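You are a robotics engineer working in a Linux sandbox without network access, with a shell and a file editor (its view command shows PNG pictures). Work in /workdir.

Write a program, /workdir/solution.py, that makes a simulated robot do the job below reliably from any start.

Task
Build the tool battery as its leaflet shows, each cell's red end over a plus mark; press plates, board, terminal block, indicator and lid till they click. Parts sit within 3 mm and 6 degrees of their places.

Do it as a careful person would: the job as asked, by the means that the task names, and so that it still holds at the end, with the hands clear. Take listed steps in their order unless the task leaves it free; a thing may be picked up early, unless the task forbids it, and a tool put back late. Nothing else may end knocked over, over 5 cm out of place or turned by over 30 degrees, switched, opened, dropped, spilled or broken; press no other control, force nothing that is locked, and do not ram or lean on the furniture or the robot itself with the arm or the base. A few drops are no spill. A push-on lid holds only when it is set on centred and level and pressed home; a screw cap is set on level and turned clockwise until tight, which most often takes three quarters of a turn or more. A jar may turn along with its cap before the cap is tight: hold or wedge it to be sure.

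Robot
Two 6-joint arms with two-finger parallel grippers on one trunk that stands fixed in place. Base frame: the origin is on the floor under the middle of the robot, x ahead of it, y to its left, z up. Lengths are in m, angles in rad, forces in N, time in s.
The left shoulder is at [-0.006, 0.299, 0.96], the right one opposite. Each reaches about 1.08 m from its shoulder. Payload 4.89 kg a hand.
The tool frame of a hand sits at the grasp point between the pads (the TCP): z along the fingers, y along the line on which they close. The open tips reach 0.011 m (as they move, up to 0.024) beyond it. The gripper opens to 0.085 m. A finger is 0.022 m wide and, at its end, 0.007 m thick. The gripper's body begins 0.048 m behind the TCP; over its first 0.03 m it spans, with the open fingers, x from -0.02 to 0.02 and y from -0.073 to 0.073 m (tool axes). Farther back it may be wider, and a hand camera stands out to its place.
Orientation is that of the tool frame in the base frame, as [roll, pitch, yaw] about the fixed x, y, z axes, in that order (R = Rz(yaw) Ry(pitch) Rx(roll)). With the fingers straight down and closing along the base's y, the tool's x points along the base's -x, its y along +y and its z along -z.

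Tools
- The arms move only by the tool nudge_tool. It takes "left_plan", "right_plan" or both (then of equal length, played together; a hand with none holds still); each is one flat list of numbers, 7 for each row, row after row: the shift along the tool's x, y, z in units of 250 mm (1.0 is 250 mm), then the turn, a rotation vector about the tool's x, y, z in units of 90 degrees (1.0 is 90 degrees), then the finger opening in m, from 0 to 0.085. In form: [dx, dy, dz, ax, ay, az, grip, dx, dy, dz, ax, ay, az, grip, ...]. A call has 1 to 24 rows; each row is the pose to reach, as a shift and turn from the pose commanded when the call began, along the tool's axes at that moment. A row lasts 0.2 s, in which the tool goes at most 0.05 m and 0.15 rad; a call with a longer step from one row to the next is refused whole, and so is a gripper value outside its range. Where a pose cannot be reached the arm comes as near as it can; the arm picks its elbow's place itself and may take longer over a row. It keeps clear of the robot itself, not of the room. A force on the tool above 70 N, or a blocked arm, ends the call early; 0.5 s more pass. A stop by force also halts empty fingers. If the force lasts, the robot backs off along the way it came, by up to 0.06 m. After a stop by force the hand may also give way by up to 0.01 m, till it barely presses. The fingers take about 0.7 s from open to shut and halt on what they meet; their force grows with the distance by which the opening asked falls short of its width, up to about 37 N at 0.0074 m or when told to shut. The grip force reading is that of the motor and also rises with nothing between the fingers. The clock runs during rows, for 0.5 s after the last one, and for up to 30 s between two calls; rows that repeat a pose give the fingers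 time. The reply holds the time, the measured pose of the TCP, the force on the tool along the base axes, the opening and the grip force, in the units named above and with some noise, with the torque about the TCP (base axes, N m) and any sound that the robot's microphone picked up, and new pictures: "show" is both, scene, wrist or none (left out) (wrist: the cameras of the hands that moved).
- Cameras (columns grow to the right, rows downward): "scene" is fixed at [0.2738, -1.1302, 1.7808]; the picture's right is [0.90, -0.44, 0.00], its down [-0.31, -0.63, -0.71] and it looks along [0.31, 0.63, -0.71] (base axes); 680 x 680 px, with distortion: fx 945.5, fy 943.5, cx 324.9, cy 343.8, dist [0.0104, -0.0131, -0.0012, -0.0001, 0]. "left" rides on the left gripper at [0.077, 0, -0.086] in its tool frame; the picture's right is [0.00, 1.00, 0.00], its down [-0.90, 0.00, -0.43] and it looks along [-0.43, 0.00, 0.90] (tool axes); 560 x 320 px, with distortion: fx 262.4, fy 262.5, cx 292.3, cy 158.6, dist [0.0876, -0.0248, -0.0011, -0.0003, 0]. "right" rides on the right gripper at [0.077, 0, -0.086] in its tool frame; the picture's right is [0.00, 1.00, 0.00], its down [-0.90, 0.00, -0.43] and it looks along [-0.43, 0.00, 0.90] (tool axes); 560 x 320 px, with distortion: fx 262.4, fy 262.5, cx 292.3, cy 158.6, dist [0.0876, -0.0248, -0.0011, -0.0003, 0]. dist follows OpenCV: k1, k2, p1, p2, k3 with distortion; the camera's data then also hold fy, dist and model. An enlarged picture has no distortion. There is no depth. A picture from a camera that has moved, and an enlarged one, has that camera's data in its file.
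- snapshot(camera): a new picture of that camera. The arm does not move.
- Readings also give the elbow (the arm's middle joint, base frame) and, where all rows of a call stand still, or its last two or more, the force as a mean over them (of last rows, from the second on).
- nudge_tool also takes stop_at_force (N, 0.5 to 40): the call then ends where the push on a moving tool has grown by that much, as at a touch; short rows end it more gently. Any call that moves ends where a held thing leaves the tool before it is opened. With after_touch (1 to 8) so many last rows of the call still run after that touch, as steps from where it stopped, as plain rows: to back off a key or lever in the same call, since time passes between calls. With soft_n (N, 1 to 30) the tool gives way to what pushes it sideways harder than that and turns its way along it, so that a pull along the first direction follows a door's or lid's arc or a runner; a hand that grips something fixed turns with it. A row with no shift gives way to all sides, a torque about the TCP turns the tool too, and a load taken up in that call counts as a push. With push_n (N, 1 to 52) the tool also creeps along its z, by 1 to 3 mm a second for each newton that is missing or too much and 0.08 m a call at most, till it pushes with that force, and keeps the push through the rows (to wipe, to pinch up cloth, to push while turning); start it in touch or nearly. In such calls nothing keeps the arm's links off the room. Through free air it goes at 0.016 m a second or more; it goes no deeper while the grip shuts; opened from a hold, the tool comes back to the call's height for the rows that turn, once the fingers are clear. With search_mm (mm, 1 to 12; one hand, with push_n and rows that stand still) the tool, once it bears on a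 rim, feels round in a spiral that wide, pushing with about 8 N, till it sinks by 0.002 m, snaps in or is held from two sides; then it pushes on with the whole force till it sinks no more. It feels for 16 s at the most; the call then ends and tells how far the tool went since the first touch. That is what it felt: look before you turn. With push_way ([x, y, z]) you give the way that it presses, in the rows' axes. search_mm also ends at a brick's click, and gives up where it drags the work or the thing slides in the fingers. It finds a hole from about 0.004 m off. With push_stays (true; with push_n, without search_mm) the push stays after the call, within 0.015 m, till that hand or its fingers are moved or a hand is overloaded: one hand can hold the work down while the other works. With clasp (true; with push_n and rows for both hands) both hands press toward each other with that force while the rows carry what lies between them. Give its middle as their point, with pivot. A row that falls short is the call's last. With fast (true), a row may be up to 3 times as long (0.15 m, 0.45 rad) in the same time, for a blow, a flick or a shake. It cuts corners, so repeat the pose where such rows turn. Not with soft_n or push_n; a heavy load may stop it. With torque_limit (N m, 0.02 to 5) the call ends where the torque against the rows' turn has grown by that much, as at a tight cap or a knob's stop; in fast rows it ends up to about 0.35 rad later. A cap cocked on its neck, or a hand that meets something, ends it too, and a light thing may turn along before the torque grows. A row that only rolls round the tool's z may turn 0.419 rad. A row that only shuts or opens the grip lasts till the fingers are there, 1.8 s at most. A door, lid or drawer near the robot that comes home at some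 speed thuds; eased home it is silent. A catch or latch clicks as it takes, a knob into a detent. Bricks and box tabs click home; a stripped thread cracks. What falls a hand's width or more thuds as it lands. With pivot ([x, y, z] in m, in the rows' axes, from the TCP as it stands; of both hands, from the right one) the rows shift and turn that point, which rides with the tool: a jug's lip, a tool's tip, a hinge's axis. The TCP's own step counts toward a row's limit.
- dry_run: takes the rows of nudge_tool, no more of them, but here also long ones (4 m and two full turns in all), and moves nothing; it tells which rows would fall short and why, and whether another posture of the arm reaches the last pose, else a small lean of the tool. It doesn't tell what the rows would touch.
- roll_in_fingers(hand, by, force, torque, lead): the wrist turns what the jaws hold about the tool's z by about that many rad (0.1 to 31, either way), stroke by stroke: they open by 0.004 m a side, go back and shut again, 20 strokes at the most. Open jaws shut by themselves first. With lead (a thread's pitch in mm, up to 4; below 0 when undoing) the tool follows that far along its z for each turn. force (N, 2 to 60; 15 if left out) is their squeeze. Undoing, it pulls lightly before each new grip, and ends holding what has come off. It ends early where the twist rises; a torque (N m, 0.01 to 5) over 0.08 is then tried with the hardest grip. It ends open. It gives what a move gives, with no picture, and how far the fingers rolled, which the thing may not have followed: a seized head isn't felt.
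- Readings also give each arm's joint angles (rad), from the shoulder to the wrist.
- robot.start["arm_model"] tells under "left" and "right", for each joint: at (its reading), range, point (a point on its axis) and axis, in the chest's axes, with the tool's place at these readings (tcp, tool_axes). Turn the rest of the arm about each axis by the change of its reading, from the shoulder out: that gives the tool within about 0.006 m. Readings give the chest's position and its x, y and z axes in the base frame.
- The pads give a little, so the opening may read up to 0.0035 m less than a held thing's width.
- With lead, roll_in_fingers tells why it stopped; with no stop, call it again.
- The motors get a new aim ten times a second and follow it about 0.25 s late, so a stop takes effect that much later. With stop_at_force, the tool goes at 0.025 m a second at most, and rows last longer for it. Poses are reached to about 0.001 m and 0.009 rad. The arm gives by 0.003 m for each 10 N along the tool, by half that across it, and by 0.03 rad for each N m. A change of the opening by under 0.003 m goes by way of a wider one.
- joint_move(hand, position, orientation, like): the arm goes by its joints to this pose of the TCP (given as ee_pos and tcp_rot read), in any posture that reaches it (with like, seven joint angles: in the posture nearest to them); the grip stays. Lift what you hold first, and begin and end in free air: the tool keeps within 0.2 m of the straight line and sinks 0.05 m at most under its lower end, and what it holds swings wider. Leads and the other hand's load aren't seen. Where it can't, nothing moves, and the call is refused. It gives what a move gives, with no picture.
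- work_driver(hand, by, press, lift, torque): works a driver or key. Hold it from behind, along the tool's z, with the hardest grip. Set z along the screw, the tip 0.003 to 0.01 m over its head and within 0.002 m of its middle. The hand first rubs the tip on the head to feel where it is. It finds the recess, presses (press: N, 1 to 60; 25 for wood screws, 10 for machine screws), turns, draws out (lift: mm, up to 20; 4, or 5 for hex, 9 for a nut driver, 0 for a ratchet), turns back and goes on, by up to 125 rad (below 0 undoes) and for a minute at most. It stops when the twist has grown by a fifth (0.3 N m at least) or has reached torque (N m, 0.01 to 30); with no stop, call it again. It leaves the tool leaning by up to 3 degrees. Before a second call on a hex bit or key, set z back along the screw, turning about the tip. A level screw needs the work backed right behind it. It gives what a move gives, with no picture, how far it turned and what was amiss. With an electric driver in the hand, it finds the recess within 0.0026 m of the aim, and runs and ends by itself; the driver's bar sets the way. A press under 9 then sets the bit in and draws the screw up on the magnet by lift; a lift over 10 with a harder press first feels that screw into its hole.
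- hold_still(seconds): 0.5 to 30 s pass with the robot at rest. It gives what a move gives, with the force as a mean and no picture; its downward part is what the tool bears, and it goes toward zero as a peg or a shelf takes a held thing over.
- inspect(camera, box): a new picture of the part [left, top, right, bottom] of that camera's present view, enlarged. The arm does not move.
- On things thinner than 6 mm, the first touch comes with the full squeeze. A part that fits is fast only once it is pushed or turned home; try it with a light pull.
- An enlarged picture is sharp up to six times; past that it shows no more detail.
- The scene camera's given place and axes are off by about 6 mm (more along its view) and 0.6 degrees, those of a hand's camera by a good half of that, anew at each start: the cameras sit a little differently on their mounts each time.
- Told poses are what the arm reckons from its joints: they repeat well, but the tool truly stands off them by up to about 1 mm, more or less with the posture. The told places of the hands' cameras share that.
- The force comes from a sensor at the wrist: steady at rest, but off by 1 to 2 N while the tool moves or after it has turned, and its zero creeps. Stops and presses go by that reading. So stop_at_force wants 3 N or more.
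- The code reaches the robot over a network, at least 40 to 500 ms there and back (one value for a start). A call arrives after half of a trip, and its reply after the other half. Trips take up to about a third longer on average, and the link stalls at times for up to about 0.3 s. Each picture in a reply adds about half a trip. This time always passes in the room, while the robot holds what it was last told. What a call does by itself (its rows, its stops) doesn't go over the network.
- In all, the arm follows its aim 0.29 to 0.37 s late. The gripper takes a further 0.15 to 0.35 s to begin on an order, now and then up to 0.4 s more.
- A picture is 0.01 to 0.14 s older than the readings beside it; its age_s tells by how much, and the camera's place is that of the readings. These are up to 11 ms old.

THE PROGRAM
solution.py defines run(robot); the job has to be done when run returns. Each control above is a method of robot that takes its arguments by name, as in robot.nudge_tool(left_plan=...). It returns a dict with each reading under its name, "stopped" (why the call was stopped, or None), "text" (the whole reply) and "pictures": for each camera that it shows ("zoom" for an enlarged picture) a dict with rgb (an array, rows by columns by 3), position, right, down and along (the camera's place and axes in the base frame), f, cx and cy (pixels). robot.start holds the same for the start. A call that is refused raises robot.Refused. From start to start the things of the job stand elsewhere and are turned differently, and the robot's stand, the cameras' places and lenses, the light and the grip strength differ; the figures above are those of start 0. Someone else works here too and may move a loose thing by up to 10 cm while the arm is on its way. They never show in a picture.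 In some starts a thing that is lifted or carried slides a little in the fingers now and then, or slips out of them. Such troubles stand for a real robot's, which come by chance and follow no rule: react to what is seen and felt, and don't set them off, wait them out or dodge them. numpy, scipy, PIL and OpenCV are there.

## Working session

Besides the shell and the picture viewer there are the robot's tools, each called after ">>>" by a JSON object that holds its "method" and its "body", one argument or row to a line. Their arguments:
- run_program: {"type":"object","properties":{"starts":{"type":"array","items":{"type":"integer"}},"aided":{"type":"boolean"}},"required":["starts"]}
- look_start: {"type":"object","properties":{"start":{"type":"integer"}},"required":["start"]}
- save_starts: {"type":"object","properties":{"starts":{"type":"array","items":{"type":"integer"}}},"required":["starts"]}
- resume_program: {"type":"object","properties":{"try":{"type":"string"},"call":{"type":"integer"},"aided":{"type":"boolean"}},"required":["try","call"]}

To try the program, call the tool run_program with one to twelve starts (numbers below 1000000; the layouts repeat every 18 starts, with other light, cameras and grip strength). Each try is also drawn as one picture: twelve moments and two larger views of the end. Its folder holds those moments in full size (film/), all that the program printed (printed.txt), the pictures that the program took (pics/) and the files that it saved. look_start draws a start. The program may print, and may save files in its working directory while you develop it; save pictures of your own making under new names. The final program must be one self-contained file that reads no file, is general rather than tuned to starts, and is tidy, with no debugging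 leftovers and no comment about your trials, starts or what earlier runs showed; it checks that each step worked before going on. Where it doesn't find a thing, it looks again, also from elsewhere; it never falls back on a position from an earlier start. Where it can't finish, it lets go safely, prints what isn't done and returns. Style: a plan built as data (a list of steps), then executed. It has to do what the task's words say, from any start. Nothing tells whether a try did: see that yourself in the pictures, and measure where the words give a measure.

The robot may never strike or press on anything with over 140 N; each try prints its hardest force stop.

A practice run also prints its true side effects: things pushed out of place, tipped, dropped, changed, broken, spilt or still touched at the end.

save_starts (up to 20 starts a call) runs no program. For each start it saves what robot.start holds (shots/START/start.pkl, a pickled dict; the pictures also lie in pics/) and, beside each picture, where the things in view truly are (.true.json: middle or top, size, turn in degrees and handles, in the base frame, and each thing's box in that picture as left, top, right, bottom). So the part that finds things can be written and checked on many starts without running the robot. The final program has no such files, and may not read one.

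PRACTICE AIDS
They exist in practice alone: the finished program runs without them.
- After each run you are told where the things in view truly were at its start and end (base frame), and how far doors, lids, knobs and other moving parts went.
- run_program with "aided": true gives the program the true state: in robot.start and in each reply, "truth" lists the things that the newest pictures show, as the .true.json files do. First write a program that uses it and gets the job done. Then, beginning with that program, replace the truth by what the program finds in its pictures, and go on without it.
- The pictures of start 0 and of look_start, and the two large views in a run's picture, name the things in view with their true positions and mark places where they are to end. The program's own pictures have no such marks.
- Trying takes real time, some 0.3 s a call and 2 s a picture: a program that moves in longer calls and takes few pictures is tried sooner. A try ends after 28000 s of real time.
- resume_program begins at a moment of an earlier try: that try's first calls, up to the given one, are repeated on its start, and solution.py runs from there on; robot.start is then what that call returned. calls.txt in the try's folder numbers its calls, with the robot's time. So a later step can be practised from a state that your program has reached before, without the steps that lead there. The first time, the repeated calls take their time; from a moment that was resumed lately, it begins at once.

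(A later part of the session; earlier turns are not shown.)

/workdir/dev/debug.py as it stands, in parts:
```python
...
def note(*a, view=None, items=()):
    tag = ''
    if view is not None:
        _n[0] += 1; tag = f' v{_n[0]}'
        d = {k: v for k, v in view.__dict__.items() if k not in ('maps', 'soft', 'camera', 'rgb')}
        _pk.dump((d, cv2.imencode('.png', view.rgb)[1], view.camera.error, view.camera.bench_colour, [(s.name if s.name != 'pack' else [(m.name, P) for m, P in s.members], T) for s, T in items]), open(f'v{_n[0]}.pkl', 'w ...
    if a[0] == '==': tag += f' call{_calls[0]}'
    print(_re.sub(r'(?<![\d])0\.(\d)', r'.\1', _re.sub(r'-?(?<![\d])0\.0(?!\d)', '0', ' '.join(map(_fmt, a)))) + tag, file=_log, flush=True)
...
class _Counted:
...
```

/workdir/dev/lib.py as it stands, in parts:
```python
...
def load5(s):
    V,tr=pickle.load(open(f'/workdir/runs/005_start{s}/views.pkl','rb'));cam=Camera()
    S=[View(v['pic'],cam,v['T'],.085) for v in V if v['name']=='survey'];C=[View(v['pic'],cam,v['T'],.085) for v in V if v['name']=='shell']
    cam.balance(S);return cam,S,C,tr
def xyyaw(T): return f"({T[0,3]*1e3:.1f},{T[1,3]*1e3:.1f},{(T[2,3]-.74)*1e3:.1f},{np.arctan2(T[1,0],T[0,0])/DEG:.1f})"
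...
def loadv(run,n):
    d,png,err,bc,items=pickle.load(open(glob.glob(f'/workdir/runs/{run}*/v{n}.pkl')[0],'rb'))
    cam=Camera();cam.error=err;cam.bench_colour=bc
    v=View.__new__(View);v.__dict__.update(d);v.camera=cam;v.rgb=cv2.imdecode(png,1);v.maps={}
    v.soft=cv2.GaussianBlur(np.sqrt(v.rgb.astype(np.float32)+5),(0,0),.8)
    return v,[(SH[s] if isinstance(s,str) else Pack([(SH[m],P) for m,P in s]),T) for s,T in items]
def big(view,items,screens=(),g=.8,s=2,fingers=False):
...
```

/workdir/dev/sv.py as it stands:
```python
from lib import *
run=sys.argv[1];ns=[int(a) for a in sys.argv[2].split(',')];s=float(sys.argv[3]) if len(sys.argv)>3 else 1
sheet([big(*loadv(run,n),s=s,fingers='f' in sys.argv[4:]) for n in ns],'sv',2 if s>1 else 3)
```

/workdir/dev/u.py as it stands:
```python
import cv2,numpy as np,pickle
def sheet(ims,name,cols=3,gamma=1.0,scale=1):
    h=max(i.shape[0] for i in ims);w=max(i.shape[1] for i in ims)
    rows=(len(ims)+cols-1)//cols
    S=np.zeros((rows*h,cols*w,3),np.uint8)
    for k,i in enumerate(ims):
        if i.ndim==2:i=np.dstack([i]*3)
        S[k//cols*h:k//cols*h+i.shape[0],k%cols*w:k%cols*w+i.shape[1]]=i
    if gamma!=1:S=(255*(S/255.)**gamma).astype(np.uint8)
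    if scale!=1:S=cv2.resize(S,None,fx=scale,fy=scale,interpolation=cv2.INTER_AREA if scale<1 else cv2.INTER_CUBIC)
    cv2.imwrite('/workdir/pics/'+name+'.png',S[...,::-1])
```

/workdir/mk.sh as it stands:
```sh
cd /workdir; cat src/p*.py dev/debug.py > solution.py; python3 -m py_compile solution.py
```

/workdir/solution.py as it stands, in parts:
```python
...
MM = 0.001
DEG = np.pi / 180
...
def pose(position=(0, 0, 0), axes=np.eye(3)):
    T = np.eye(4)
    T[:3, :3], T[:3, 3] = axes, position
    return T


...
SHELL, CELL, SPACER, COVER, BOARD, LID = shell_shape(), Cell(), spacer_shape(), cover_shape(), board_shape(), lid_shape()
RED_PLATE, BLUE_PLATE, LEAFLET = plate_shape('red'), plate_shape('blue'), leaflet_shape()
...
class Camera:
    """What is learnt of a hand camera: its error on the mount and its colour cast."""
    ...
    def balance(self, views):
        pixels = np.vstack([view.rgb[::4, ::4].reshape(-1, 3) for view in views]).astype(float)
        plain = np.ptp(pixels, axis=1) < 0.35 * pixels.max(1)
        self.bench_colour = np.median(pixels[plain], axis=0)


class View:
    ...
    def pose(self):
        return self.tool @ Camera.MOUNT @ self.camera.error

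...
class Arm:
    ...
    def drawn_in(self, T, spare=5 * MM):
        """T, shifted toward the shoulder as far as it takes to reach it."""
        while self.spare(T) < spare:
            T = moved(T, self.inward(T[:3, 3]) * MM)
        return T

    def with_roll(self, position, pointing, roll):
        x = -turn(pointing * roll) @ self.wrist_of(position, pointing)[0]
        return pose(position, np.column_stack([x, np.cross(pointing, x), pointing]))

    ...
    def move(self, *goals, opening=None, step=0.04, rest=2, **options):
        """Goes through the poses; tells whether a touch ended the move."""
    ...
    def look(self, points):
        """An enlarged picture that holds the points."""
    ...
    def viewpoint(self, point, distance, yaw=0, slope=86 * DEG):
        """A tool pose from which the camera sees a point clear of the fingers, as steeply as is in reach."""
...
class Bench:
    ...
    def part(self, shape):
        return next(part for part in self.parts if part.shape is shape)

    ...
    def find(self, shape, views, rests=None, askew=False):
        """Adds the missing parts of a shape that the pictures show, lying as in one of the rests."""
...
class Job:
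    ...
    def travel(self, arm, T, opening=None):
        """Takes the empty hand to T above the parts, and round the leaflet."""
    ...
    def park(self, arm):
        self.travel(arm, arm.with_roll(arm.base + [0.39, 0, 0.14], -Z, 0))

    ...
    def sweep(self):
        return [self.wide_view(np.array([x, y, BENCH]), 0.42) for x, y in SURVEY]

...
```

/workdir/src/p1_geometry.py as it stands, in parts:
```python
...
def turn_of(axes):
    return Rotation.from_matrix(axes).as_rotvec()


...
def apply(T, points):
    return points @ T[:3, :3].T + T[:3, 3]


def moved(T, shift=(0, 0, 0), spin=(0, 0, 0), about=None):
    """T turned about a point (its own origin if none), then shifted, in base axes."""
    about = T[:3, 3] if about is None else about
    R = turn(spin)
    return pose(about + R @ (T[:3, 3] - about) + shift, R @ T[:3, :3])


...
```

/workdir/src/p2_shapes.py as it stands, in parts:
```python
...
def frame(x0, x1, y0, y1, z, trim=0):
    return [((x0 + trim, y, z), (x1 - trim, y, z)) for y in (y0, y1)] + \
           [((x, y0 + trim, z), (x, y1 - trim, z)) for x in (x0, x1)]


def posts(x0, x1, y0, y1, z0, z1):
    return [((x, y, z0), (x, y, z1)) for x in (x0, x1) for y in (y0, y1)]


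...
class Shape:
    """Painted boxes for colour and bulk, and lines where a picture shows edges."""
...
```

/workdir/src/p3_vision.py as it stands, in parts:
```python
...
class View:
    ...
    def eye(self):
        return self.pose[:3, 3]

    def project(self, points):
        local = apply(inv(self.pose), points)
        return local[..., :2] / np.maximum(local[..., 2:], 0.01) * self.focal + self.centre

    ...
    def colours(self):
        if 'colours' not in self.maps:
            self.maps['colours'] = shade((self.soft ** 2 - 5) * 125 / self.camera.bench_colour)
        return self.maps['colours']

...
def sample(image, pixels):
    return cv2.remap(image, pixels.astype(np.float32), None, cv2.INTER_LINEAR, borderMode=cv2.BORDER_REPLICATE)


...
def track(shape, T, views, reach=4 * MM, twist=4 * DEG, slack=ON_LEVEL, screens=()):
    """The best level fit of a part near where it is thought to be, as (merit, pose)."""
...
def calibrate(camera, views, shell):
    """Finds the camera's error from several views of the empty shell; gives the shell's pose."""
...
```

>>> {"method": "run_program", "body": {
  "starts": [45,49]
}}

```text
start 45: the program ran to its end; ended at 752 s after 367 calls; force stops 0; side effects: none; picture: runs/014_start45/film.png
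truly, at the start (base frame, m): black pack shell middle [0.81, -0.32, 0.751], turned -28.0 degrees; teal cell middle [0.645, -0.014, 0.755], turned -93.0 degrees; teal cell middle [0.643, -0.05, 0.755], turned -93.0 degrees; teal cell middle [0.641, -0.086, 0.755], turned -93.0 degrees; teal cell middle [0.639, -0.122, 0.755], turned -93.0 degrees; teal cell middle [0.637, -0.158, 0.755], turned -93.0 degrees; teal cell middle [0.665, -0.433, 0.755], turned -90.0 degrees; teal cell middle [0.665, -0.469, 0.755], turned -90.0 degrees; teal cell middle [0.665, -0.505, 0.755], turned -90.0 degrees; teal cell middle [0.665, -0.541, 0.755], turned -90.0 degrees; teal cell middle [0.665, -0.577, 0.755], turned -90.0 degrees; ribbed cell spacer middle [1.043, -0.018, 0.748], turned 28.0 degrees; black cell cover middle [0.771, -0.468, 0.749], turned -84.0 degrees; orange release catch middle [0.914, -0.322, 0.752], turned 69.0 degrees; red contact plate middle [0.731, -0.036, 0.765], turned -94.0 degrees; blue contact plate middle [0.771, -0.038, 0.765], turned -94.0 degrees
truly, at the end (base frame, m): black pack shell middle [0.811, -0.32, 0.751], turned -28.0 degrees; teal cell middle [0.85, -0.341, 0.774], turned -28.0 degrees; teal cell middle [0.831, -0.331, 0.774], turned 152.0 degrees; teal cell middle [0.792, -0.31, 0.774], turned 152.0 degrees; teal cell middle [0.849, -0.342, 0.753], turned -29.0 degrees; teal cell middle [0.811, -0.32, 0.753], turned -28.0 degrees; teal cell middle [0.772, -0.3, 0.753], turned -28.0 degrees; ribbed cell spacer middle [0.811, -0.321, 0.765], turned 151.0 degrees; black cell cover middle [0.812, -0.321, 0.787], turned -28.0 degrees; orange release catch middle [0.914, -0.322, 0.752], turned 69.0 degrees; red contact plate middle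 [0.794, -0.351, 0.764], turned -29.0 degrees; blue contact plate middle [0.828, -0.289, 0.764], turned -28.0 degrees; blue balance board middle [0.75, -0.209, 0.747], turned -176.0 degrees; green terminal block middle [0.63, -0.237, 0.753], turned -137.0 degrees; white charge indicator middle [0.621, -0.373, 0.749], turned -77.0 degrees; grey pack lid middle [0.895, -0.53, 0.767], turned -90.0 degrees
lower cell 1: the held thing left the tool
cover: the cover is not in its seat
cover: neither hand can take the cover as it lies
cover: neither hand can take the cover as it lies
cover: the cover is not where it was
cover: neither hand can take the cover as it lies

start 49: the program ran to its end; ended at 855 s after 466 calls; force stops 0; side effects: none; picture: runs/014_start49/film.png
truly, at the start (base frame, m): black pack shell middle [0.913, -0.233, 0.751], turned 2.0 degrees; teal cell middle [0.782, 0.026, 0.755], turned -99.0 degrees; teal cell middle [0.777, -0.009, 0.755], turned -99.0 degrees; teal cell middle [0.771, -0.045, 0.755], turned -99.0 degrees; teal cell middle [0.766, -0.08, 0.755], turned -99.0 degrees; teal cell middle [0.76, -0.116, 0.755], turned -99.0 degrees; teal cell middle [0.79, -0.433, 0.755], turned -68.0 degrees; teal cell middle [0.803, -0.466, 0.755], turned -68.0 degrees; teal cell middle [0.817, -0.5, 0.755], turned -68.0 degrees; teal cell middle [0.831, -0.533, 0.755], turned -68.0 degrees; teal cell middle [0.844, -0.566, 0.755], turned -68.0 degrees; ribbed cell spacer middle [1.012, -0.014, 0.748], turned 79.0 degrees; black cell cover middle [0.966, -0.361, 0.749], turned 85.0 degrees; orange release catch middle [1.017, -0.257, 0.752], turned 65.0 degrees; red contact plate middle [0.877, -0.072, 0.765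], turned -89.0 degrees; blue contact plate middle [0.917, -0.071, 0.765], turned -89.0 degrees
truly, at the end (base frame, m): black pack shell middle [0.913, -0.232, 0.751], turned 3.0 degrees; teal cell middle [0.914, -0.233, 0.774], turned 3.0 degrees; teal cell middle [0.87, -0.234, 0.774], turned 3.0 degrees; teal cell middle [0.935, -0.232, 0.753], turned -177.0 degrees; teal cell middle [0.891, -0.233, 0.753], turned -177.0 degrees; teal cell middle [0.869, -0.234, 0.753], turned 3.0 degrees; ribbed cell spacer middle [0.914, -0.232, 0.765], turned -177.0 degrees; black cell cover middle [0.914, -0.232, 0.787], turned 3.0 degrees; orange release catch middle [0.959, -0.229, 0.799], turned -177.0 degrees; red contact plate middle [0.915, -0.267, 0.764], turned 3.0 degrees; blue contact plate middle [0.912, -0.197, 0.764], turned 2.0 degrees; blue balance board middle [0.907, -0.232, 0.794], turned 3.0 degrees; green terminal block middle [0.929, -0.231, 0.802], turned -177.0 degrees; white charge indicator middle [0.881, -0.234, 0.799], turned 2.0 degrees; grey pack lid middle [0.913, -0.232, 0.79], turned 3.0 degrees; plate rack middle [0.897, -0.072, 0.748], turned -89.0 degrees
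cover: the cover is not where it was
cover: the cover does not go in
real 1207 cpu 105
```

```bash
cd /workdir; grep -A16 '== cover' runs/014_start45/log.txt | cut -c1-170; echo; grep -A150 '== cover' runs/014_start49/log.txt | grep -v -E '^hunt|gain (-|\.0)' | cut -c1-130
```

```text
== cover 515.10 call298
 hold <0 0 30.2|0 180.0 0>
 see cover .75 <-2.1 3.5 0|0 0 -.1> v102
 gap 52.10 [-.4 0 -.4] <-.2 -.1 0|.1 .4 -.1>
 got .66 <.2 .4 0|0 0 -.7> <0 0 .3|-.1 -.5 0> v103
 hand .70 gain .00 <0 .1 0|-.1 0 0> v104
 see pack .66 <2.4 .6 0|0 0 -.3> v105
 hand .70 gain -.00 <0 0 -.1|-.1 0 0> v106
 in True .00 <-.1 -.5 1.1|-.1 .2 .1> [-.2 -.4 .6] 0
 see pack .55 <-2.6 -.6 0|0 0 .4> v107
 see cover .80 <0 -1.0 0|0 0 .1> v108
 off 2.57 .00 .30
TROUBLE cover the cover is not in its seat call316
gone terminal block .43
find cover .60 <981.0 -482.7 769.3|-8.3 -12.5 -99.0> .52 <903.3 -501.8 739.5|0 0 -179.0> .53 <906.8 -513.2 733.1|3.0 -11.6 -179.3>
find terminal block .43 <631.8 -231.9 739.5|0 0 41.9> .43 <634.7 -233.6 738.1|-8.3 -4.9 38.4> .43 <634.7 -233.6 738.0|-8.2 -5.0 38.5>
hunt v109

== cover 489.10 call268
 hold <0 0 30.2|0 180.0 0>
 see cover .19 <5.8 -2.5 0|0 0 6.4> v93
TROUBLE cover the cover is not where it was call270
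find cover .77 <971.0 -427.5 741.2|-.2 -.2 90.9> .77 <971.0 -427.5 741.2|-.2 -.2 90.9> .77 <971.0 -427.5 741.2|-.2 -.2 90.9>
find indicator .69 <1042.5 -326.1 741.2|-.4 -1.2 81.2> .65 <1042.8 -326.0 739.6|0 0 81.7> .77 <1041.9 -326.2 760.7|135.5 116.1 2.8
 hold <0 0 30.2|0 180.0 0>
 see cover .65 <-1.5 .2 0|0 0 .1> v97
 gap 52.00 [0 .1 -.3] <0 .2 .1|-.3 .2 -.2>
 got .61 <-.5 .1 0|0 0 -.7> <.9 -.4 -1.2|0 -.7 .2> v98
 see pack .64 <-1.4 .3 0|0 0 .4> v100
 in True .00 <-.2 .1 2.5|-.1 .1 .3> [-.3 -.7 1] 0
 in True .00 <.9 .1 2.5|-.1 .1 0> [-.3 -.3 1.2] 0
 in True .00 <-1.0 -.1 2.3|0 .1 0> [-.1 -.1 .8] 0
 in True .00 <.1 .2 2.4|0 0 -.1> [.1 .3 .8] 0
 in True .00 <-.1 -.2 2.5|-.1 .1 0> [0 .2 1.2] 0
 in True .00 <.9 .1 2.4|-.1 .1 -.2> [-.4 -1.3 2.2] 0
 in True .00 <-1.3 -.4 2.4|.1 0 -.1> [.2 .6 .2] 0
 in True .00 <1.2 -.2 2.4|0 0 .2> [0 .2 .5] 0
 in True .00 <-.7 .4 2.5|0 0 -.2> [-.3 -.3 1] 0
TROUBLE cover the cover does not go in call325
 recover <910.0 -230.9 813.0|-5.2 179.9 -.1> 52.00 
 down <.8 -.1 -.1|.1 -.1 .1> [.9 -.2 .7]
find cover .76 <971.0 -427.8 739.6|0 0 91.5> .77 <971.5 -427.5 741.1|-2.1 -3.3 91.7> .77 <971.0 -427.6 740.9|-.7 -1.6 91.6>
 hold <0 0 30.2|0 180.0 0>
 see cover .66 <-.2 0 0|0 0 .1> v113
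 gap 52.00 [.8 -.4 1.8] <.2 -.2 -.6|.1 .1 -.3>
 got .61 <-.6 -.3 0|0 0 -.2> <.1 0 .2|.1 -.7 0> v114
 see pack .65 <.5 .2 0|0 0 -.1> v116
 in True .00 <-.1 -.3 1.0|0 0 0> [-.1 .2 .7] 0
 see pack .62 <.7 -.6 0|0 0 0> v118
 see cover .73 <.8 -.3 0|0 0 0> v119
 off .27 .00 .01
== board 673.90 call356
 hold <-2.0 0 29.1|0 180.0 0>
 see board .71 <-.7 -.8 0|0 0 0> v120
 gap 22.00 [-.1 -.2 .4] <-.1 -.2 -.3|.1 -.4 -.2>
 got .59 <-.5 -.4 0|0 0 -.1> <.2 0 -.2|.1 -.6 0> v121
 see cover .70 <-.9 0 0|0 0 0> v123
 in True .00 <.8 .2 1.5|0 -.2 -.1> [-.7 -.2 1.3] 1
 see pack .74 <1.4 .3 0|0 0 0> v125
 see cover .73 <.1 .1 0|0 0 .1> v126
 see board .60 <1.6 .3 0|0 0 .1> v127
 off .24 .00 .01
== catch 700.60 call374
 hold <0 6.7 37.4|118.7 118.7 -16.7>
 see catch .76 <-.8 -.9 0|0 0 -.4> v128
 gap 14.00 [-.6 .3 0] <.1 .4 -.5|-.1 .2 -.1>
 got .50 <0 .5 0|0 0 .7> <0 1.7 1.0|.5 .1 .1> v129
 see cover .58 <-.1 .3 0|0 0 -.2> v131
 in True .00 <.3 .2 1.2|.1 .2 -.4> [-.2 .4 1] 0
 see pack .62 <0 -.3 0|0 0 -.2> v133
 see cover .69 <.2 -.2 0|0 0 .3> v134
 see catch .69 <-.5 -.3 0|0 0 -.2> v135
 off .77 .00 .35
== indicator 731.30 call393
 bring right <0 6.7 33.4|118.7 118.7 -16.7> <961.0 -316.0 739.6|0 0 0>
 see indicator .87 <-.2 .2 0|0 0 .3> v136
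 gap 10.50 [.1 .2 .6] <-.1 .3 .3|-.2 0 0>
 down <-.8 .2 -1.8|-.3 .2 .1> [-.2 .1 .1]
 hold <0 0 30.8|0 180.0 0>
 see indicator .83 <-.5 -1.4 0|0 0 0> v137
 gap 26.00 [0 -.1 .2] <-.1 .6 -.2|.1 -.2 -.3>
 got .82 <-.1 -.4 0|0 0 -.9> <0 0 .2|.1 -.6 .2> v138
 see board .59 <.4 -.8 0|0 0 -2.2> v140
 in True .00 <0 0 1.8|0 -.1 .1> [0 -.2 1] 1
 see pack .66 <.7 .4 0|0 0 -.2> v142
 see board .61 <-.1 .8 0|0 0 2.4> v143
 see indicator .77 <.1 .2 0|0 0 .4> v144
 off .46 .00 1.78
== terminal block 784.60 call421
 hold <0 0 35.5|0 180.0 0>
 see terminal block .74 <-.1 -2.1 0|0 0 .2> v145
 gap 30.00 [-.2 -.5 .3] <.3 -.1 -.2|0 -.1 -.2>
 got .49 <-.5 -.2 0|0 0 -.1> <.7 .1 -.4|.1 -1.1 .1> v146
 see board .52 <.3 -.1 0|0 0 0> v148
 in True .00 <.1 -.2 2.0|0 .1 .1> [-.8 -.1 1.1] 1
 see pack .64 <1.6 -.3 0|0 0 .2> v150
 see board .53 <-.1 -.1 0|0 0 -1.3> v151
 see terminal block .66 <1.6 -.2 0|0 0 .4> v152
 off .70 .00 1.52
== lid 811.50 call439
 hold <1.0 0 65.5|0 180.0 0>
 see lid .72 <.2 -.5 0|0 0 0> v153
 gap 50.00 [.1 0 -.5] <.3 .1 -.5|.3 .1 0>
 got .64 <-.4 0 0|0 0 0> <.4 -.1 -.1|-.1 -.5 .1> v154
 see pack .55 <-.4 1.5 0|0 0 .6> v156
 in True .00 <-.6 -.5 21.1|-.2 .4 0> [.2 -.3 -.2] 0
 in True .00 <1.6 -.1 24.4|-.1 0 0> [.4 -.4 .4] 0
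 in True .00 <-2.5 -.9 2.0|-.2 .2 0> [-.6 -.4 .6] 0
 push 12 True <1.2 -.7 -.7|.3 .2 0> [-4 -1.4 -1.3] 1
 see pack .61 <-.8 -.9 0|0 0 -.2> v160
 see lid .75 <-2.2 -.5 0|0 0 0> v161
 off 1.49 .00 .26
```

View /workdir/runs/014_start49/film.png

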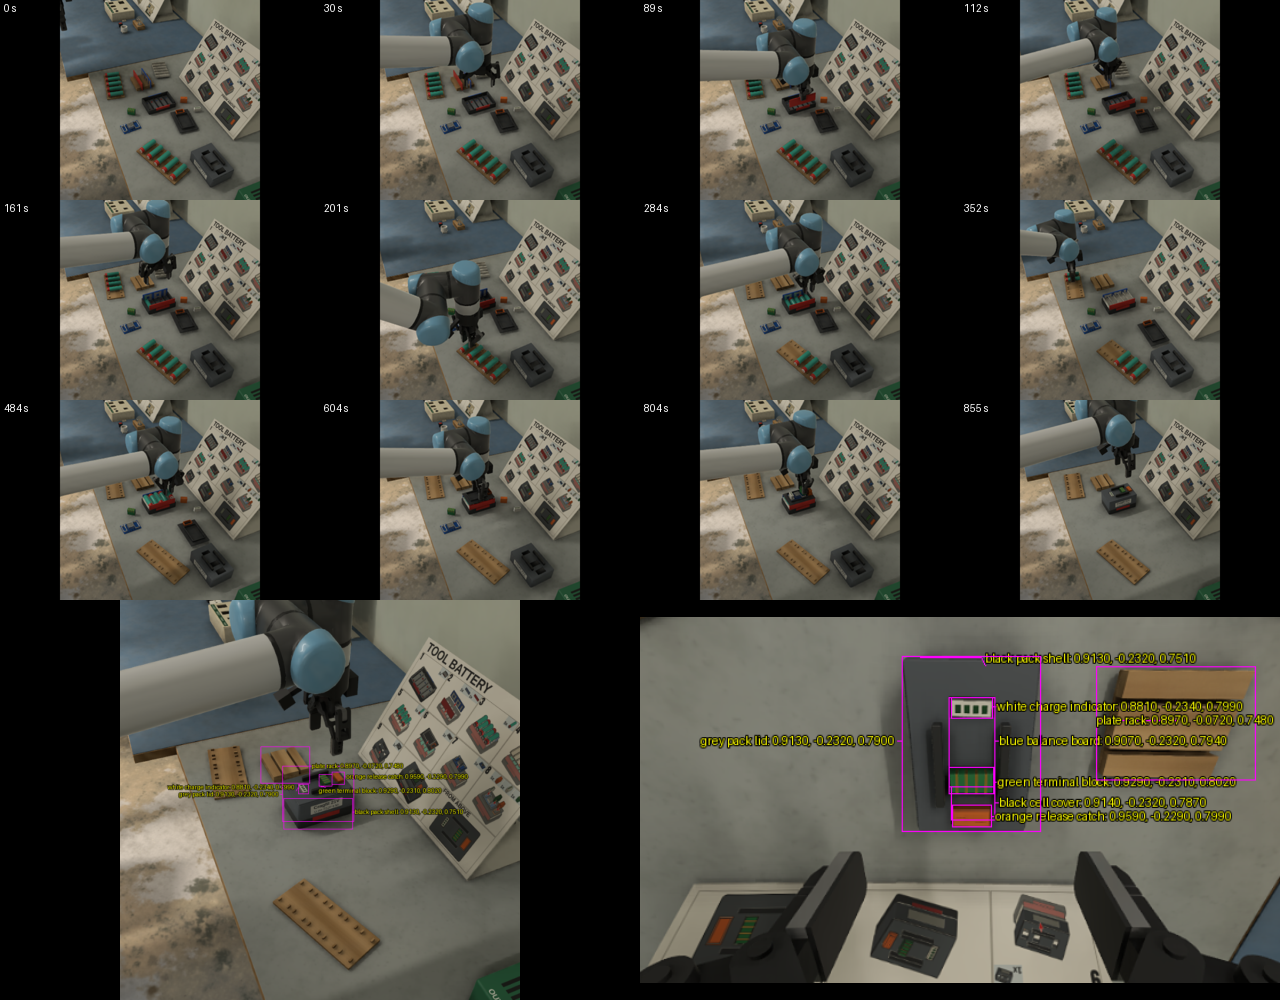

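```bash
cd /workdir/dev; grep -h calib ../runs/01[34]*/log.txt; grep -h 'see pack' ../runs/014_start45/log.txt | sed 's/ see pack//; s/ 0|0 0/ /' | tr '\n' ' '; python3 sv.py 014_start45 100,105,107,108 1.5
```

```text
calib .35 <-3.3 2.7 -2.6|-.4 .2 -.1> <890.6 -284.3 739.6|0 0 -2.3>
calib .21 <-.4 2.0 -1.5|0 -.2 -.3> <767.8 -198.1 739.7|0 0 -92.6>
calib .17 <2.0 .9 2.1|0 .1 -.6> <809.3 -319.9 740.0|0 0 -27.9>
calib .23 <1.4 -1.7 -2.0|-.6 .1 .2> <913.0 -232.9 740.7|0 0 2.0>
calib .23 <5.6 1.9 2.6|.3 -1.0 .3> <809.5 -319.8 739.5|0 0 -29.2>
calib .31 <.4 -3.5 -1.2|-.8 .4 -.1> <912.9 -233.0 739.6|0 0 2.4>
 .60 <.4 .4  0> v4  .66 <.8 .9  -.6> v7  .57 <-1.1 .2  -.1> v12  .63 <1.1 .6  .1> v15  .54 <-.1 -.8  -.1> v25  .63 <-.2 .5  0> v27  .64 <-.2 -.3  .1> v32  .65 <0 .3  0> v34  .53 <0 .4  -.1> v39  .60 <-.1 -.3  0> v41  .64 <-.3 .3  .2> v46  .64 <.3 -.2  -.1> v48  .53 <0 1.2  -.2> v53  .57 <-.1 -1.2  .1> v55  .51 <1.6 -1.6  .2> v61  .61 <-1.4 1.5  .6> v65  .53 <.1 -2.0  -.4> v70  .67 <-.1 2.0  .5> v72  .67 <.2 -2.2  -.3> v77  .69 <-.6 .6  0> v79  .58 <-.1 .5  -.2> v84  .67 <.3 1.0  .5> v86  .67 <-.1 -1.2  -.2> v91  .70 <-.2 -.3  0> v93  .58 <-.3 3.1  .3> v98  .66 <.5 -2.6  -.1> v100  .66 <2.4 .6  -.3> v105  .55 <-2.6 -.6  .4> v107 
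```

View /workdir/pics/sv.png

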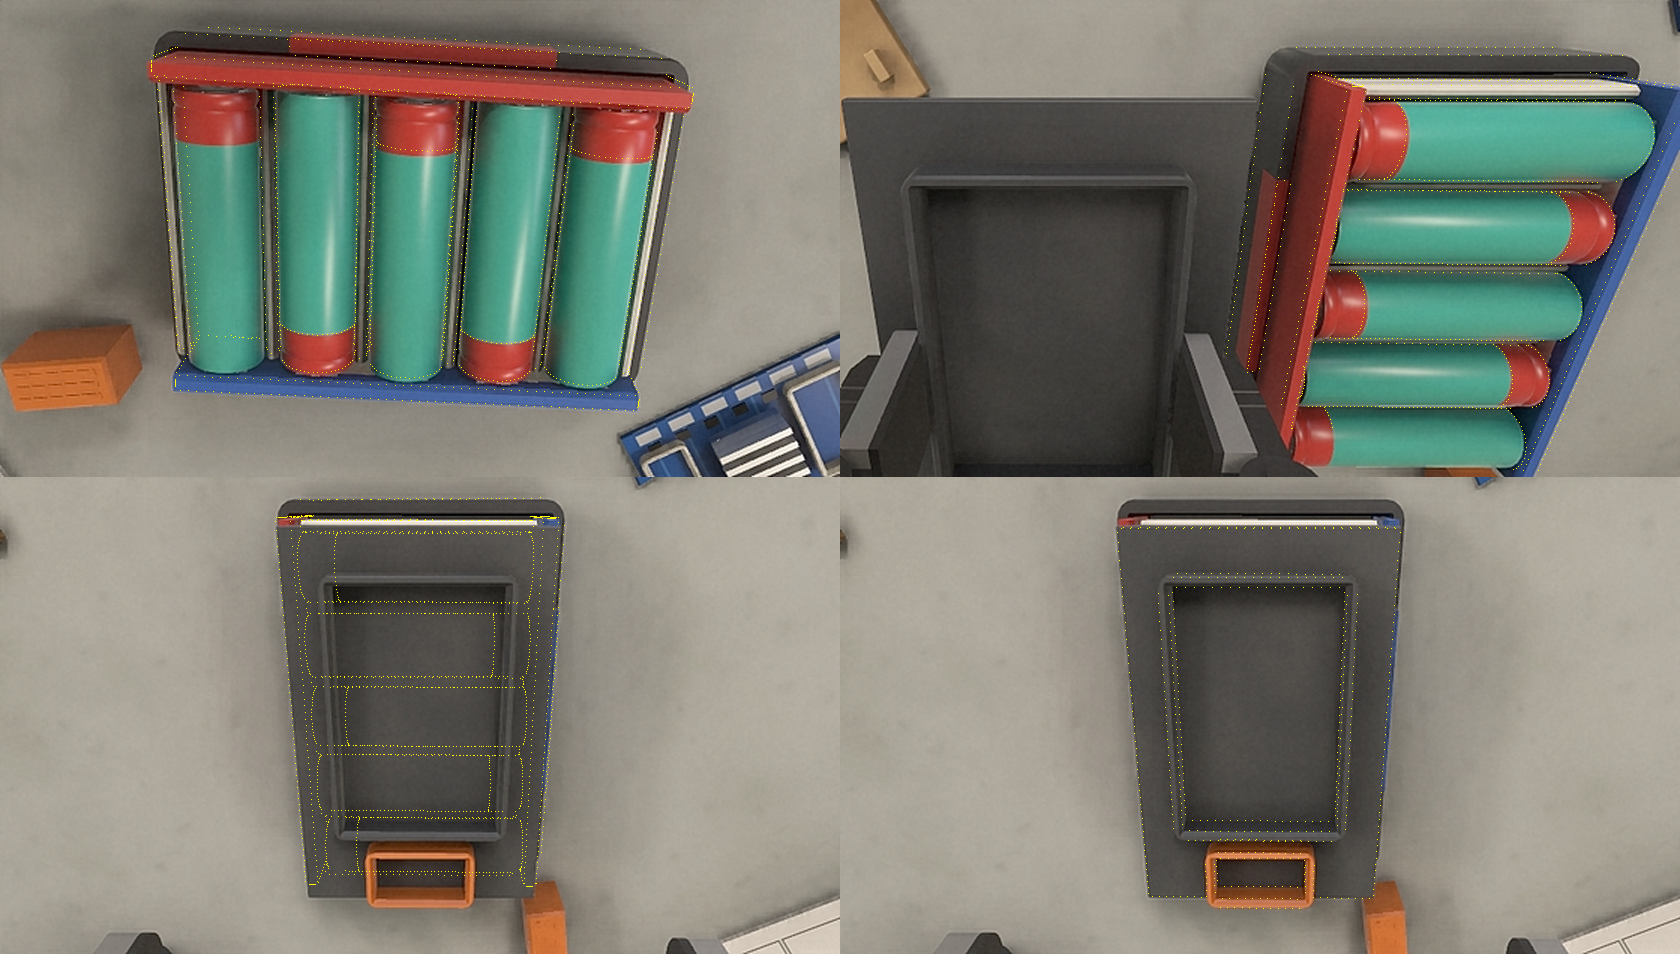

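```bash
cd /workdir; cat > dev/x1.py <<'E'
def run(robot):
    job = Job(_Counted(robot)); arm, bench = job.arm, job.bench
    job.park(job.helper)
    views = job.sweep(); arm.camera.balance(views); bench.find(LEAFLET, views); bench.find(SHELL, views)
    shell = bench.part(SHELL)
    for v in views: note('sweep', view=v, items=[(SHELL, shell.pose)])
    def snap(tag):
        v = arm.look(shell.corners); p = arm.reply['pictures']['zoom']
        v.told = pose(p['position'], np.column_stack([p['right'], p['down'], p['along']]))
        note(tag, inv(arm.pose @ Camera.MOUNT) @ v.told, p.get('age_s'), view=v, items=[(SHELL, shell.pose)])
    for yaw, slope, distance in ((-110, 80, 0.22), (-70, 60, 0.24), (0, 55, 0.22), (80, 65, 0.24), (130, 80, 0.3)):
        job.travel(arm, arm.viewpoint(shell.middle, distance, yaw * DEG, slope * DEG)); snap('old')
    for roll in (-135, -45, 45, 135):
        for x, y, h in ((0, 0, .07), (0.015, .07, .12), (0.015, -.07, .12), (0, 0, .2)):
            axes = arm.with_roll(shell.middle, -Z, roll * DEG)[:3, :3]
            arm.move(arm.drawn_in(pose(shell.middle - axes @ [x, y, h], axes), 8 * MM)); snap('new')
    snap('again')
E
cat src/p*.py dev/debug.py dev/x1.py > solution.py
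```

```text
(no output)
```

>>> {"method": "run_program", "body": {
  "starts": [45,40,42,44]
}}

```text
start 45: the program ran to its end; ended at 81 s after 56 calls; force stops 0; side effects: none; picture: runs/015_start45/film.png
truly, at the start (base frame, m): black pack shell middle [0.81, -0.32, 0.751], turned -28.0 degrees; teal cell middle [0.645, -0.014, 0.755], turned -93.0 degrees; teal cell middle [0.643, -0.05, 0.755], turned -93.0 degrees; teal cell middle [0.641, -0.086, 0.755], turned -93.0 degrees; teal cell middle [0.639, -0.122, 0.755], turned -93.0 degrees; teal cell middle [0.637, -0.158, 0.755], turned -93.0 degrees; teal cell middle [0.665, -0.433, 0.755], turned -90.0 degrees; teal cell middle [0.665, -0.469, 0.755], turned -90.0 degrees; teal cell middle [0.665, -0.505, 0.755], turned -90.0 degrees; teal cell middle [0.665, -0.541, 0.755], turned -90.0 degrees; teal cell middle [0.665, -0.577, 0.755], turned -90.0 degrees; ribbed cell spacer middle [1.043, -0.018, 0.748], turned 28.0 degrees; black cell cover middle [0.771, -0.468, 0.749], turned -84.0 degrees; orange release catch middle [0.914, -0.322, 0.752], turned 69.0 degrees; red contact plate middle [0.731, -0.036, 0.765], turned -94.0 degrees; blue contact plate middle [0.771, -0.038, 0.765], turned -94.0 degrees
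truly, at the end (base frame, m): black pack shell middle [0.81, -0.32, 0.751], turned -28.0 degrees; teal cell middle [0.645, -0.014, 0.755], turned -93.0 degrees; teal cell middle [0.643, -0.05, 0.755], turned -93.0 degrees; teal cell middle [0.641, -0.086, 0.755], turned -93.0 degrees; teal cell middle [0.639, -0.122, 0.755], turned -93.0 degrees; teal cell middle [0.637, -0.158, 0.755], turned -93.0 degrees; teal cell middle [0.665, -0.433, 0.755], turned -90.0 degrees; teal cell middle [0.665, -0.469, 0.755], turned -90.0 degrees; teal cell middle [0.665, -0.505, 0.755], turned -90.0 degrees; teal cell middle [0.665, -0.541, 0.755], turned -90.0 degrees; teal cell middle [0.665, -0.577, 0.755], turned -90.0 degrees; ribbed cell spacer middle [1.043, -0.018, 0.748], turned 28.0 degrees; black cell cover middle [0.771, -0.468, 0.749], turned -84.0 degrees; orange release catch middle [0.914, -0.322, 0.752], turned 69.0 degrees; red contact plate middle [0.731, -0.036, 0.765], turned -94.0 degrees; blue contact plate middle [0.771, -0.038, 0.765], turned -94.0 degrees

start 40: the program ran to its end; ended at 82 s after 56 calls; force stops 0; side effects: none; picture: runs/015_start40/film.png
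truly, at the start (base frame, m): black pack shell middle [0.891, -0.284, 0.751], turned -2.0 degrees; teal cell middle [0.695, -0.041, 0.755], turned -90.0 degrees; teal cell middle [0.695, -0.077, 0.755], turned -90.0 degrees; teal cell middle [0.695, -0.113, 0.755], turned -90.0 degrees; teal cell middle [0.695, -0.149, 0.755], turned -90.0 degrees; teal cell middle [0.695, -0.185, 0.755], turned -90.0 degrees; teal cell middle [0.693, -0.392, 0.755], turned -85.0 degrees; teal cell middle [0.696, -0.428, 0.755], turned -85.0 degrees; teal cell middle [0.7, -0.464, 0.755], turned -85.0 degrees; teal cell middle [0.703, -0.5, 0.755], turned -85.0 degrees; teal cell middle [0.706, -0.535, 0.755], turned -85.0 degrees; ribbed cell spacer middle [0.934, -0.013, 0.748], turned -87.0 degrees; black cell cover middle [0.854, -0.42, 0.749], turned -79.0 degrees; orange release catch middle [0.881, -0.191, 0.752], turned 71.0 degrees; red contact plate middle [0.795, -0.014, 0.765], turned -110.0 degrees; blue contact plate middle [0.833, -0.028, 0.765], turned -110.0 degrees
truly, at the end (base frame, m): black pack shell middle [0.891, -0.284, 0.751], turned -2.0 degrees; teal cell middle [0.695, -0.041, 0.755], turned -90.0 degrees; teal cell middle [0.695, -0.077, 0.755], turned -90.0 degrees; teal cell middle [0.695, -0.113, 0.755], turned -90.0 degrees; teal cell middle [0.695, -0.149, 0.755], turned -90.0 degrees; teal cell middle [0.695, -0.185, 0.755], turned -90.0 degrees; teal cell middle [0.693, -0.392, 0.755], turned -85.0 degrees; teal cell middle [0.696, -0.428, 0.755], turned -85.0 degrees; teal cell middle [0.7, -0.464, 0.755], turned -85.0 degrees; teal cell middle [0.703, -0.5, 0.755], turned -85.0 degrees; teal cell middle [0.706, -0.535, 0.755], turned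 -85.0 degrees; ribbed cell spacer middle [0.934, -0.013, 0.748], turned -87.0 degrees; black cell cover middle [0.854, -0.42, 0.749], turned -79.0 degrees; orange release catch middle [0.881, -0.191, 0.752], turned 71.0 degrees; red contact plate middle [0.795, -0.014, 0.765], turned -110.0 degrees; blue contact plate middle [0.833, -0.028, 0.765], turned -110.0 degrees

start 42: the program ran to its end; ended at 95 s after 56 calls; force stops 0; side effects: none; picture: runs/015_start42/film.png
truly, at the start (base frame, m): black pack shell middle [0.866, -0.278, 0.751], turned -97.0 degrees; teal cell middle [0.713, 0.009, 0.755], turned -93.0 degrees; teal cell middle [0.711, -0.027, 0.755], turned -93.0 degrees; teal cell middle [0.71, -0.063, 0.755], turned -93.0 degrees; teal cell middle [0.708, -0.099, 0.755], turned -93.0 degrees; teal cell middle [0.706, -0.135, 0.755], turned -93.0 degrees; teal cell middle [0.729, -0.399, 0.755], turned -105.0 degrees; teal cell middle [0.72, -0.434, 0.755], turned -105.0 degrees; teal cell middle [0.71, -0.469, 0.755], turned -105.0 degrees; teal cell middle [0.701, -0.504, 0.755], turned -105.0 degrees; teal cell middle [0.691, -0.538, 0.755], turned -105.0 degrees; ribbed cell spacer middle [0.925, 0.02, 0.748], turned 17.0 degrees; black cell cover middle [0.874, -0.435, 0.749], turned 101.0 degrees; orange release catch middle [0.964, -0.375, 0.752], turned -5.0 degrees; red contact plate middle [0.86, -0.143, 0.765], turned -62.0 degrees; blue contact plate middle [0.896, -0.124, 0.765], turned -62.0 degrees
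truly, at the end (base frame, m): black pack shell middle [0.896, -0.285, 0.751], turned -96.0 degrees; teal cell middle [0.713, 0.009, 0.755], turned -93.0 degrees; teal cell middle [0.711, -0.027, 0.755], turned -93.0 degrees; teal cell middle [0.71, -0.063, 0.755], turned -93.0 degrees; teal cell middle [0.708, -0.099, 0.755], turned -93.0 degrees; teal cell middle [0.706, -0.135, 0.755], turned -93.0 degrees; teal cell middle [0.729, -0.399, 0.755], turned -105.0 degrees; teal cell middle [0.72, -0.434, 0.755], turned -105.0 degrees; teal cell middle [0.71, -0.469, 0.755], turned -105.0 degrees; teal cell middle [0.701, -0.504, 0.755], turned -105.0 degrees; teal cell middle [0.691, -0.538, 0.755], turned -105.0 degrees; ribbed cell spacer middle [0.925, 0.02, 0.748], turned 17.0 degrees; black cell cover middle [0.874, -0.435, 0.749], turned 101.0 degrees; orange release catch middle [0.964, -0.375, 0.752], turned -5.0 degrees; red contact plate middle [0.86, -0.143, 0.765], turned -62.0 degrees; blue contact plate middle [0.896, -0.124, 0.765], turned -62.0 degrees

start 44: the program ran to its end; ended at 96 s after 56 calls; force stops 0; side effects: none; picture: runs/015_start44/film.png
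truly, at the start (base frame, m): black pack shell middle [0.763, -0.214, 0.751], turned 52.0 degrees; teal cell middle [0.669, 0.037, 0.755], turned -90.0 degrees; teal cell middle [0.669, 0.001, 0.755], turned -90.0 degrees; teal cell middle [0.669, -0.035, 0.755], turned -90.0 degrees; teal cell middle [0.669, -0.071, 0.755], turned -90.0 degrees; teal cell middle [0.669, -0.107, 0.755], turned -90.0 degrees; teal cell middle [0.646, -0.393, 0.755], turned -83.0 degrees; teal cell middle [0.65, -0.429, 0.755], turned -83.0 degrees; teal cell middle [0.655, -0.464, 0.755], turned -83.0 degrees; teal cell middle [0.659, -0.5, 0.755], turned -83.0 degrees; teal cell middle [0.663, -0.536, 0.755], turned -83.0 degrees; ribbed cell spacer middle [0.927, 0.071, 0.748], turned 12.0 degrees; black cell cover middle [0.771, -0.539, 0.749], turned -78.0 degrees; orange release catch middle [0.772, -0.361, 0.752], turned -90.0 degrees; red contact plate middle [0.749, 0.055, 0.765], turned -96.0 degrees; blue contact plate middle [0.789, 0.051, 0.765], turned -96.0 degrees
truly, at the end (base frame, m): black pack shell middle [0.763, -0.214, 0.751], turned 52.0 degrees; teal cell middle [0.669, 0.037, 0.755], turned -90.0 degrees; teal cell middle [0.669, 0.001, 0.755], turned -90.0 degrees; teal cell middle [0.669, -0.035, 0.755], turned -90.0 degrees; teal cell middle [0.669, -0.071, 0.755], turned -90.0 degrees; teal cell middle [0.669, -0.107, 0.755], turned -90.0 degrees; teal cell middle [0.646, -0.393, 0.755], turned -83.0 degrees; teal cell middle [0.65, -0.429, 0.755], turned -83.0 degrees; teal cell middle [0.655, -0.464, 0.755], turned -83.0 degrees; teal cell middle [0.659, -0.5, 0.755], turned -83.0 degrees; teal cell middle [0.663, -0.536, 0.755], turned -83.0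 degrees; ribbed cell spacer middle [0.927, 0.071, 0.748], turned 12.0 degrees; black cell cover middle [0.771, -0.539, 0.749], turned -78.0 degrees; orange release catch middle [0.772, -0.361, 0.752], turned -90.0 degrees; red contact plate middle [0.749, 0.055, 0.765], turned -96.0 degrees; blue contact plate middle [0.789, 0.051, 0.765], turned -96.0 degrees
```

```bash
cd /workdir; sh mk.sh; sed -n '7,28p' runs/015_start45/log.txt | tr '\n' ';'; cd dev; cat > t12.py <<'E'
from lib import *
def f(v): return '<%.1f %.1f %.1f|%.2f %.2f %.2f>' % (*(v[:3, 3] * 1e3), *(turn_of(v[:3, :3]) / DEG))
for s in sys.argv[1:]:
    V=[loadv('015_start'+s,n) for n in range(7,28)];T0=V[0][1][0][1];V=[v for v,_ in V];cam=V[0].camera
    for v in V:v.camera=cam
    if s=='42': T0=moved(T0,[.03,-.007,0])
    for name,idx in (('old',range(5)),('new',range(5,20+1)),('six',(5,10,11,13,17,20))):
        cam.error=np.eye(4)
        T,m=calibrate(cam,[V[i] for i in idx],T0)
        D=np.array([(lambda P:[*(P[:2,3]*1e3),np.arctan2(P[1,0],P[0,0])/DEG])(inv(T)@track(SHELL,T,[v],3*MM,2*DEG)[1]) for v in V[5:]])
        print(s,name,'%.2f'%m,f(cam.error),xyyaw(T),'rms',np.sqrt((D**2).mean(0)).round(2),'max',abs(D).max(0).round(1))
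        if name=='new' and s=='45':print(D.round(1).T)
E
export OMP_NUM_THREADS=1; python3 t12.py 45 42 > /tmp/a & python3 t12.py 40 44 >/tmp/b; wait; echo; cat /tmp/a /tmp/b
```

```text
old <-.8 .1 .1|0 0 .1> .05 v7;old <-.7 -1.2 -.2|0 0 0> .04 v8;old <-.1 -1.3 -.6|-.1 0 .1> .05 v9;old <.8 -.6 0|-.2 -.1 .1> .03 v10;old <.5 .2 .2|-.1 0 .1> .05 v11;new <1.0 0 .3|-.2 0 .1> .04 v12;new <.2 .3 .1|-.2 0 .1> .05 v13;new <.3 -.1 .2|-.1 0 .1> .04 v14;new <.6 0 .2|-.1 -.1 .1> .05 v15;new <.4 -1.0 -.1|-.1 0 .1> .05 v16;new <.7 -.9 .3|-.2 0 .1> .04 v17;new <.6 -.9 -.1|-.2 0 .1> .03 v18;new <.3 -.7 -.1|-.1 0 0> .04 v19;new <-.6 -.7 0|0 0 .1> .04 v20;new <-.4 -1.0 .1|-.1 0 0> .03 v21;new <-.6 -1.1 -.2|-.1 0 .1> .03 v22;new <-.1 -.9 -.1|-.1 0 .1> .04 v23;new <-.5 .2 .3|0 -.1 .1> .03 v24;new <-.5 0 .5|0 -.1 .1> .04 v25;new <-.4 0 .6|-.1 -.1 .1> .03 v26;new <-.6 .3 .4|0 0 0> .04 v27;again <-.4 .3 .4|0 0 0> .03 v28;
45 old 0.18 <2.0 2.2 1.6|0.22 0.14 -0.77> (809.4,-320.0,0.6,-27.7) rms [0.19 0.32 0.04] max [0.3 0.8 0.1]
45 new 0.30 <2.4 1.5 2.0|0.12 0.03 -0.63> (809.4,-319.8,0.2,-27.9) rms [0.12 0.2  0.04] max [0.3 0.5 0.1]
[[ 0.3  0.2 -0.   0.1 -0.1 -0.  -0.  -0.1  0.  -0.   0.1 -0.1  0.1  0.2
  -0.  -0. ]
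 [ 0.5  0.1  0.  -0.   0.4 -0.2 -0.2 -0.1  0.2  0.   0.1 -0.2  0.1 -0.1
   0.  -0.2]
 [-0.  -0.  -0.  -0.   0.  -0.  -0.  -0.1 -0.  -0.  -0.   0.1  0.   0.
   0.  -0. ]]
45 six 0.30 <2.5 2.0 1.9|0.24 -0.01 -0.62> (809.4,-319.9,0.2,-27.9) rms [0.12 0.23 0.04] max [0.3 0.6 0.1]
42 old 1.54 <-0.1 7.2 -5.7|1.50 -0.55 1.99> (881.4,-280.6,0.1,-99.6) rms [2.44 2.83 1.39] max [4.5 5.  3.2]
42 new 0.36 <2.9 0.3 -2.8|-0.01 -0.30 -0.07> (896.0,-285.3,0.1,-96.5) rms [0.24 0.16 0.05] max [0.6 0.3 0.1]
42 six 0.28 <3.0 -0.3 -2.8|-0.19 -0.31 0.10> (896.0,-285.5,-0.0,-96.7) rms [0.21 0.3  0.05] max [0.4 0.6 0.1]
40 old 0.31 <-1.7 2.8 -2.7|-0.38 -0.36 0.56> (890.6,-284.2,-0.5,-3.1) rms [0.37 0.42 0.05] max [0.6 0.9 0.1]
40 new 0.36 <-2.8 3.1 -2.9|-0.36 0.01 0.05> (890.6,-284.2,-0.1,-2.5) rms [0.14 0.13 0.05] max [0.3 0.3 0.1]
40 six 0.36 <-2.8 3.4 -2.9|-0.33 0.02 -0.07> (890.7,-284.2,-0.0,-2.4) rms [0.19 0.18 0.06] max [0.4 0.4 0.1]
44 old 0.22 <1.6 0.6 -0.4|-0.47 0.35 0.45> (762.4,-214.4,-0.2,51.5) rms [0.16 0.27 0.04] max [0.2 0.5 0.1]
44 new 0.29 <0.9 0.5 -0.7|-0.51 0.55 0.21> (762.5,-214.4,0.0,51.8) rms [0.16 0.1  0.04] max [0.3 0.3 0.1]
44 six 0.26 <0.9 0.3 -0.7|-0.55 0.54 0.25> (762.6,-214.4,-0.0,51.7) rms [0.15 0.13 0.04] max [0.3 0.3 0.1]
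```

```bash
cd /workdir/dev; grep -h 'see blue' ../runs/014_start45/log.txt ../runs/013_start43/log.txt ../runs/013_start49/log.txt| cut -c1-60; cat > t13.py <<'E'
from lib import *
def stand_shape(a=46,o=20,s=2.5,top=10.5):
    blocks=[(-a,a,-o,-s),(-a,a,s,40-s),(-a,a,40+s,40+o)]
    lines=frame(-a,a,-o,40+o,-5)
    for b in blocks: lines+=frame(*b,top)+posts(*b,0,top)
    lines+=[((-a,y,0),(a,y,0)) for y in (-s,s,40-s,40+s)]
    return Shape('stand','any',[(*b,0,top,'any') for b in blocks]+[(-a,a,-o,40+o,-5,0,'any')],lines)
ims=[]
for run,n in (('013_start43',9),('013_start43',10),('013_start49',9)):
    v,it=loadv(run,n);ims.append(big(v,[(stand_shape(),it[0][1])],s=1.5))
    print(sample(v.colours(),v.project(apply(it[0][1],np.array([[[-20,20,10.5],[10,30,10.5],[0,50,10.5]]])*MM))).round(2).tolist())
cam,S,C,tr=load5(18);cam.error=pickle.load(open(f'err18.pkl','rb'));T=dict(pickle.load(open(f'items18.pkl','rb')))['blue plate']
ims.append(big(S[2],[(stand_shape(),T)],s=1.5))
sheet(ims,'sv',2)
E
python3 t13.py
```

```text
 see blue plate .82 <4.3 1.6 0|0 0 -4.3> v9
 see blue plate .67 <-1.1 -.7 0|0 0 .4> v16
 see blue plate .83 <0 -.8 0|0 0 0> v9
 see blue plate .77 <.2 .6 0|0 0 -.1> v8
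 see blue plate .62 <.3 -1.1 0|0 0 0> v14
[[[-0.20000000298023224, 0.14000000059604645, 0.3199999928474426], [-0.2199999988079071, 0.17000000178813934, 0.3499999940395355], [-0.10999999940395355, 0.1599999964237213, 0.33000001311302185]]]
[[[-0.15000000596046448, 0.14000000059604645, 0.3100000023841858], [-0.17000000178813934, 0.17000000178813934, 0.3400000035762787], [-0.05000000074505806, 0.1599999964237213, 0.3100000023841858]]]
[[[-0.33000001311302185, 0.14000000059604645, 0.36000001430511475], [-0.4000000059604645, 0.17000000178813934, 0.38999998569488525], [-0.25, 0.1599999964237213, 0.3700000047683716]]]
```

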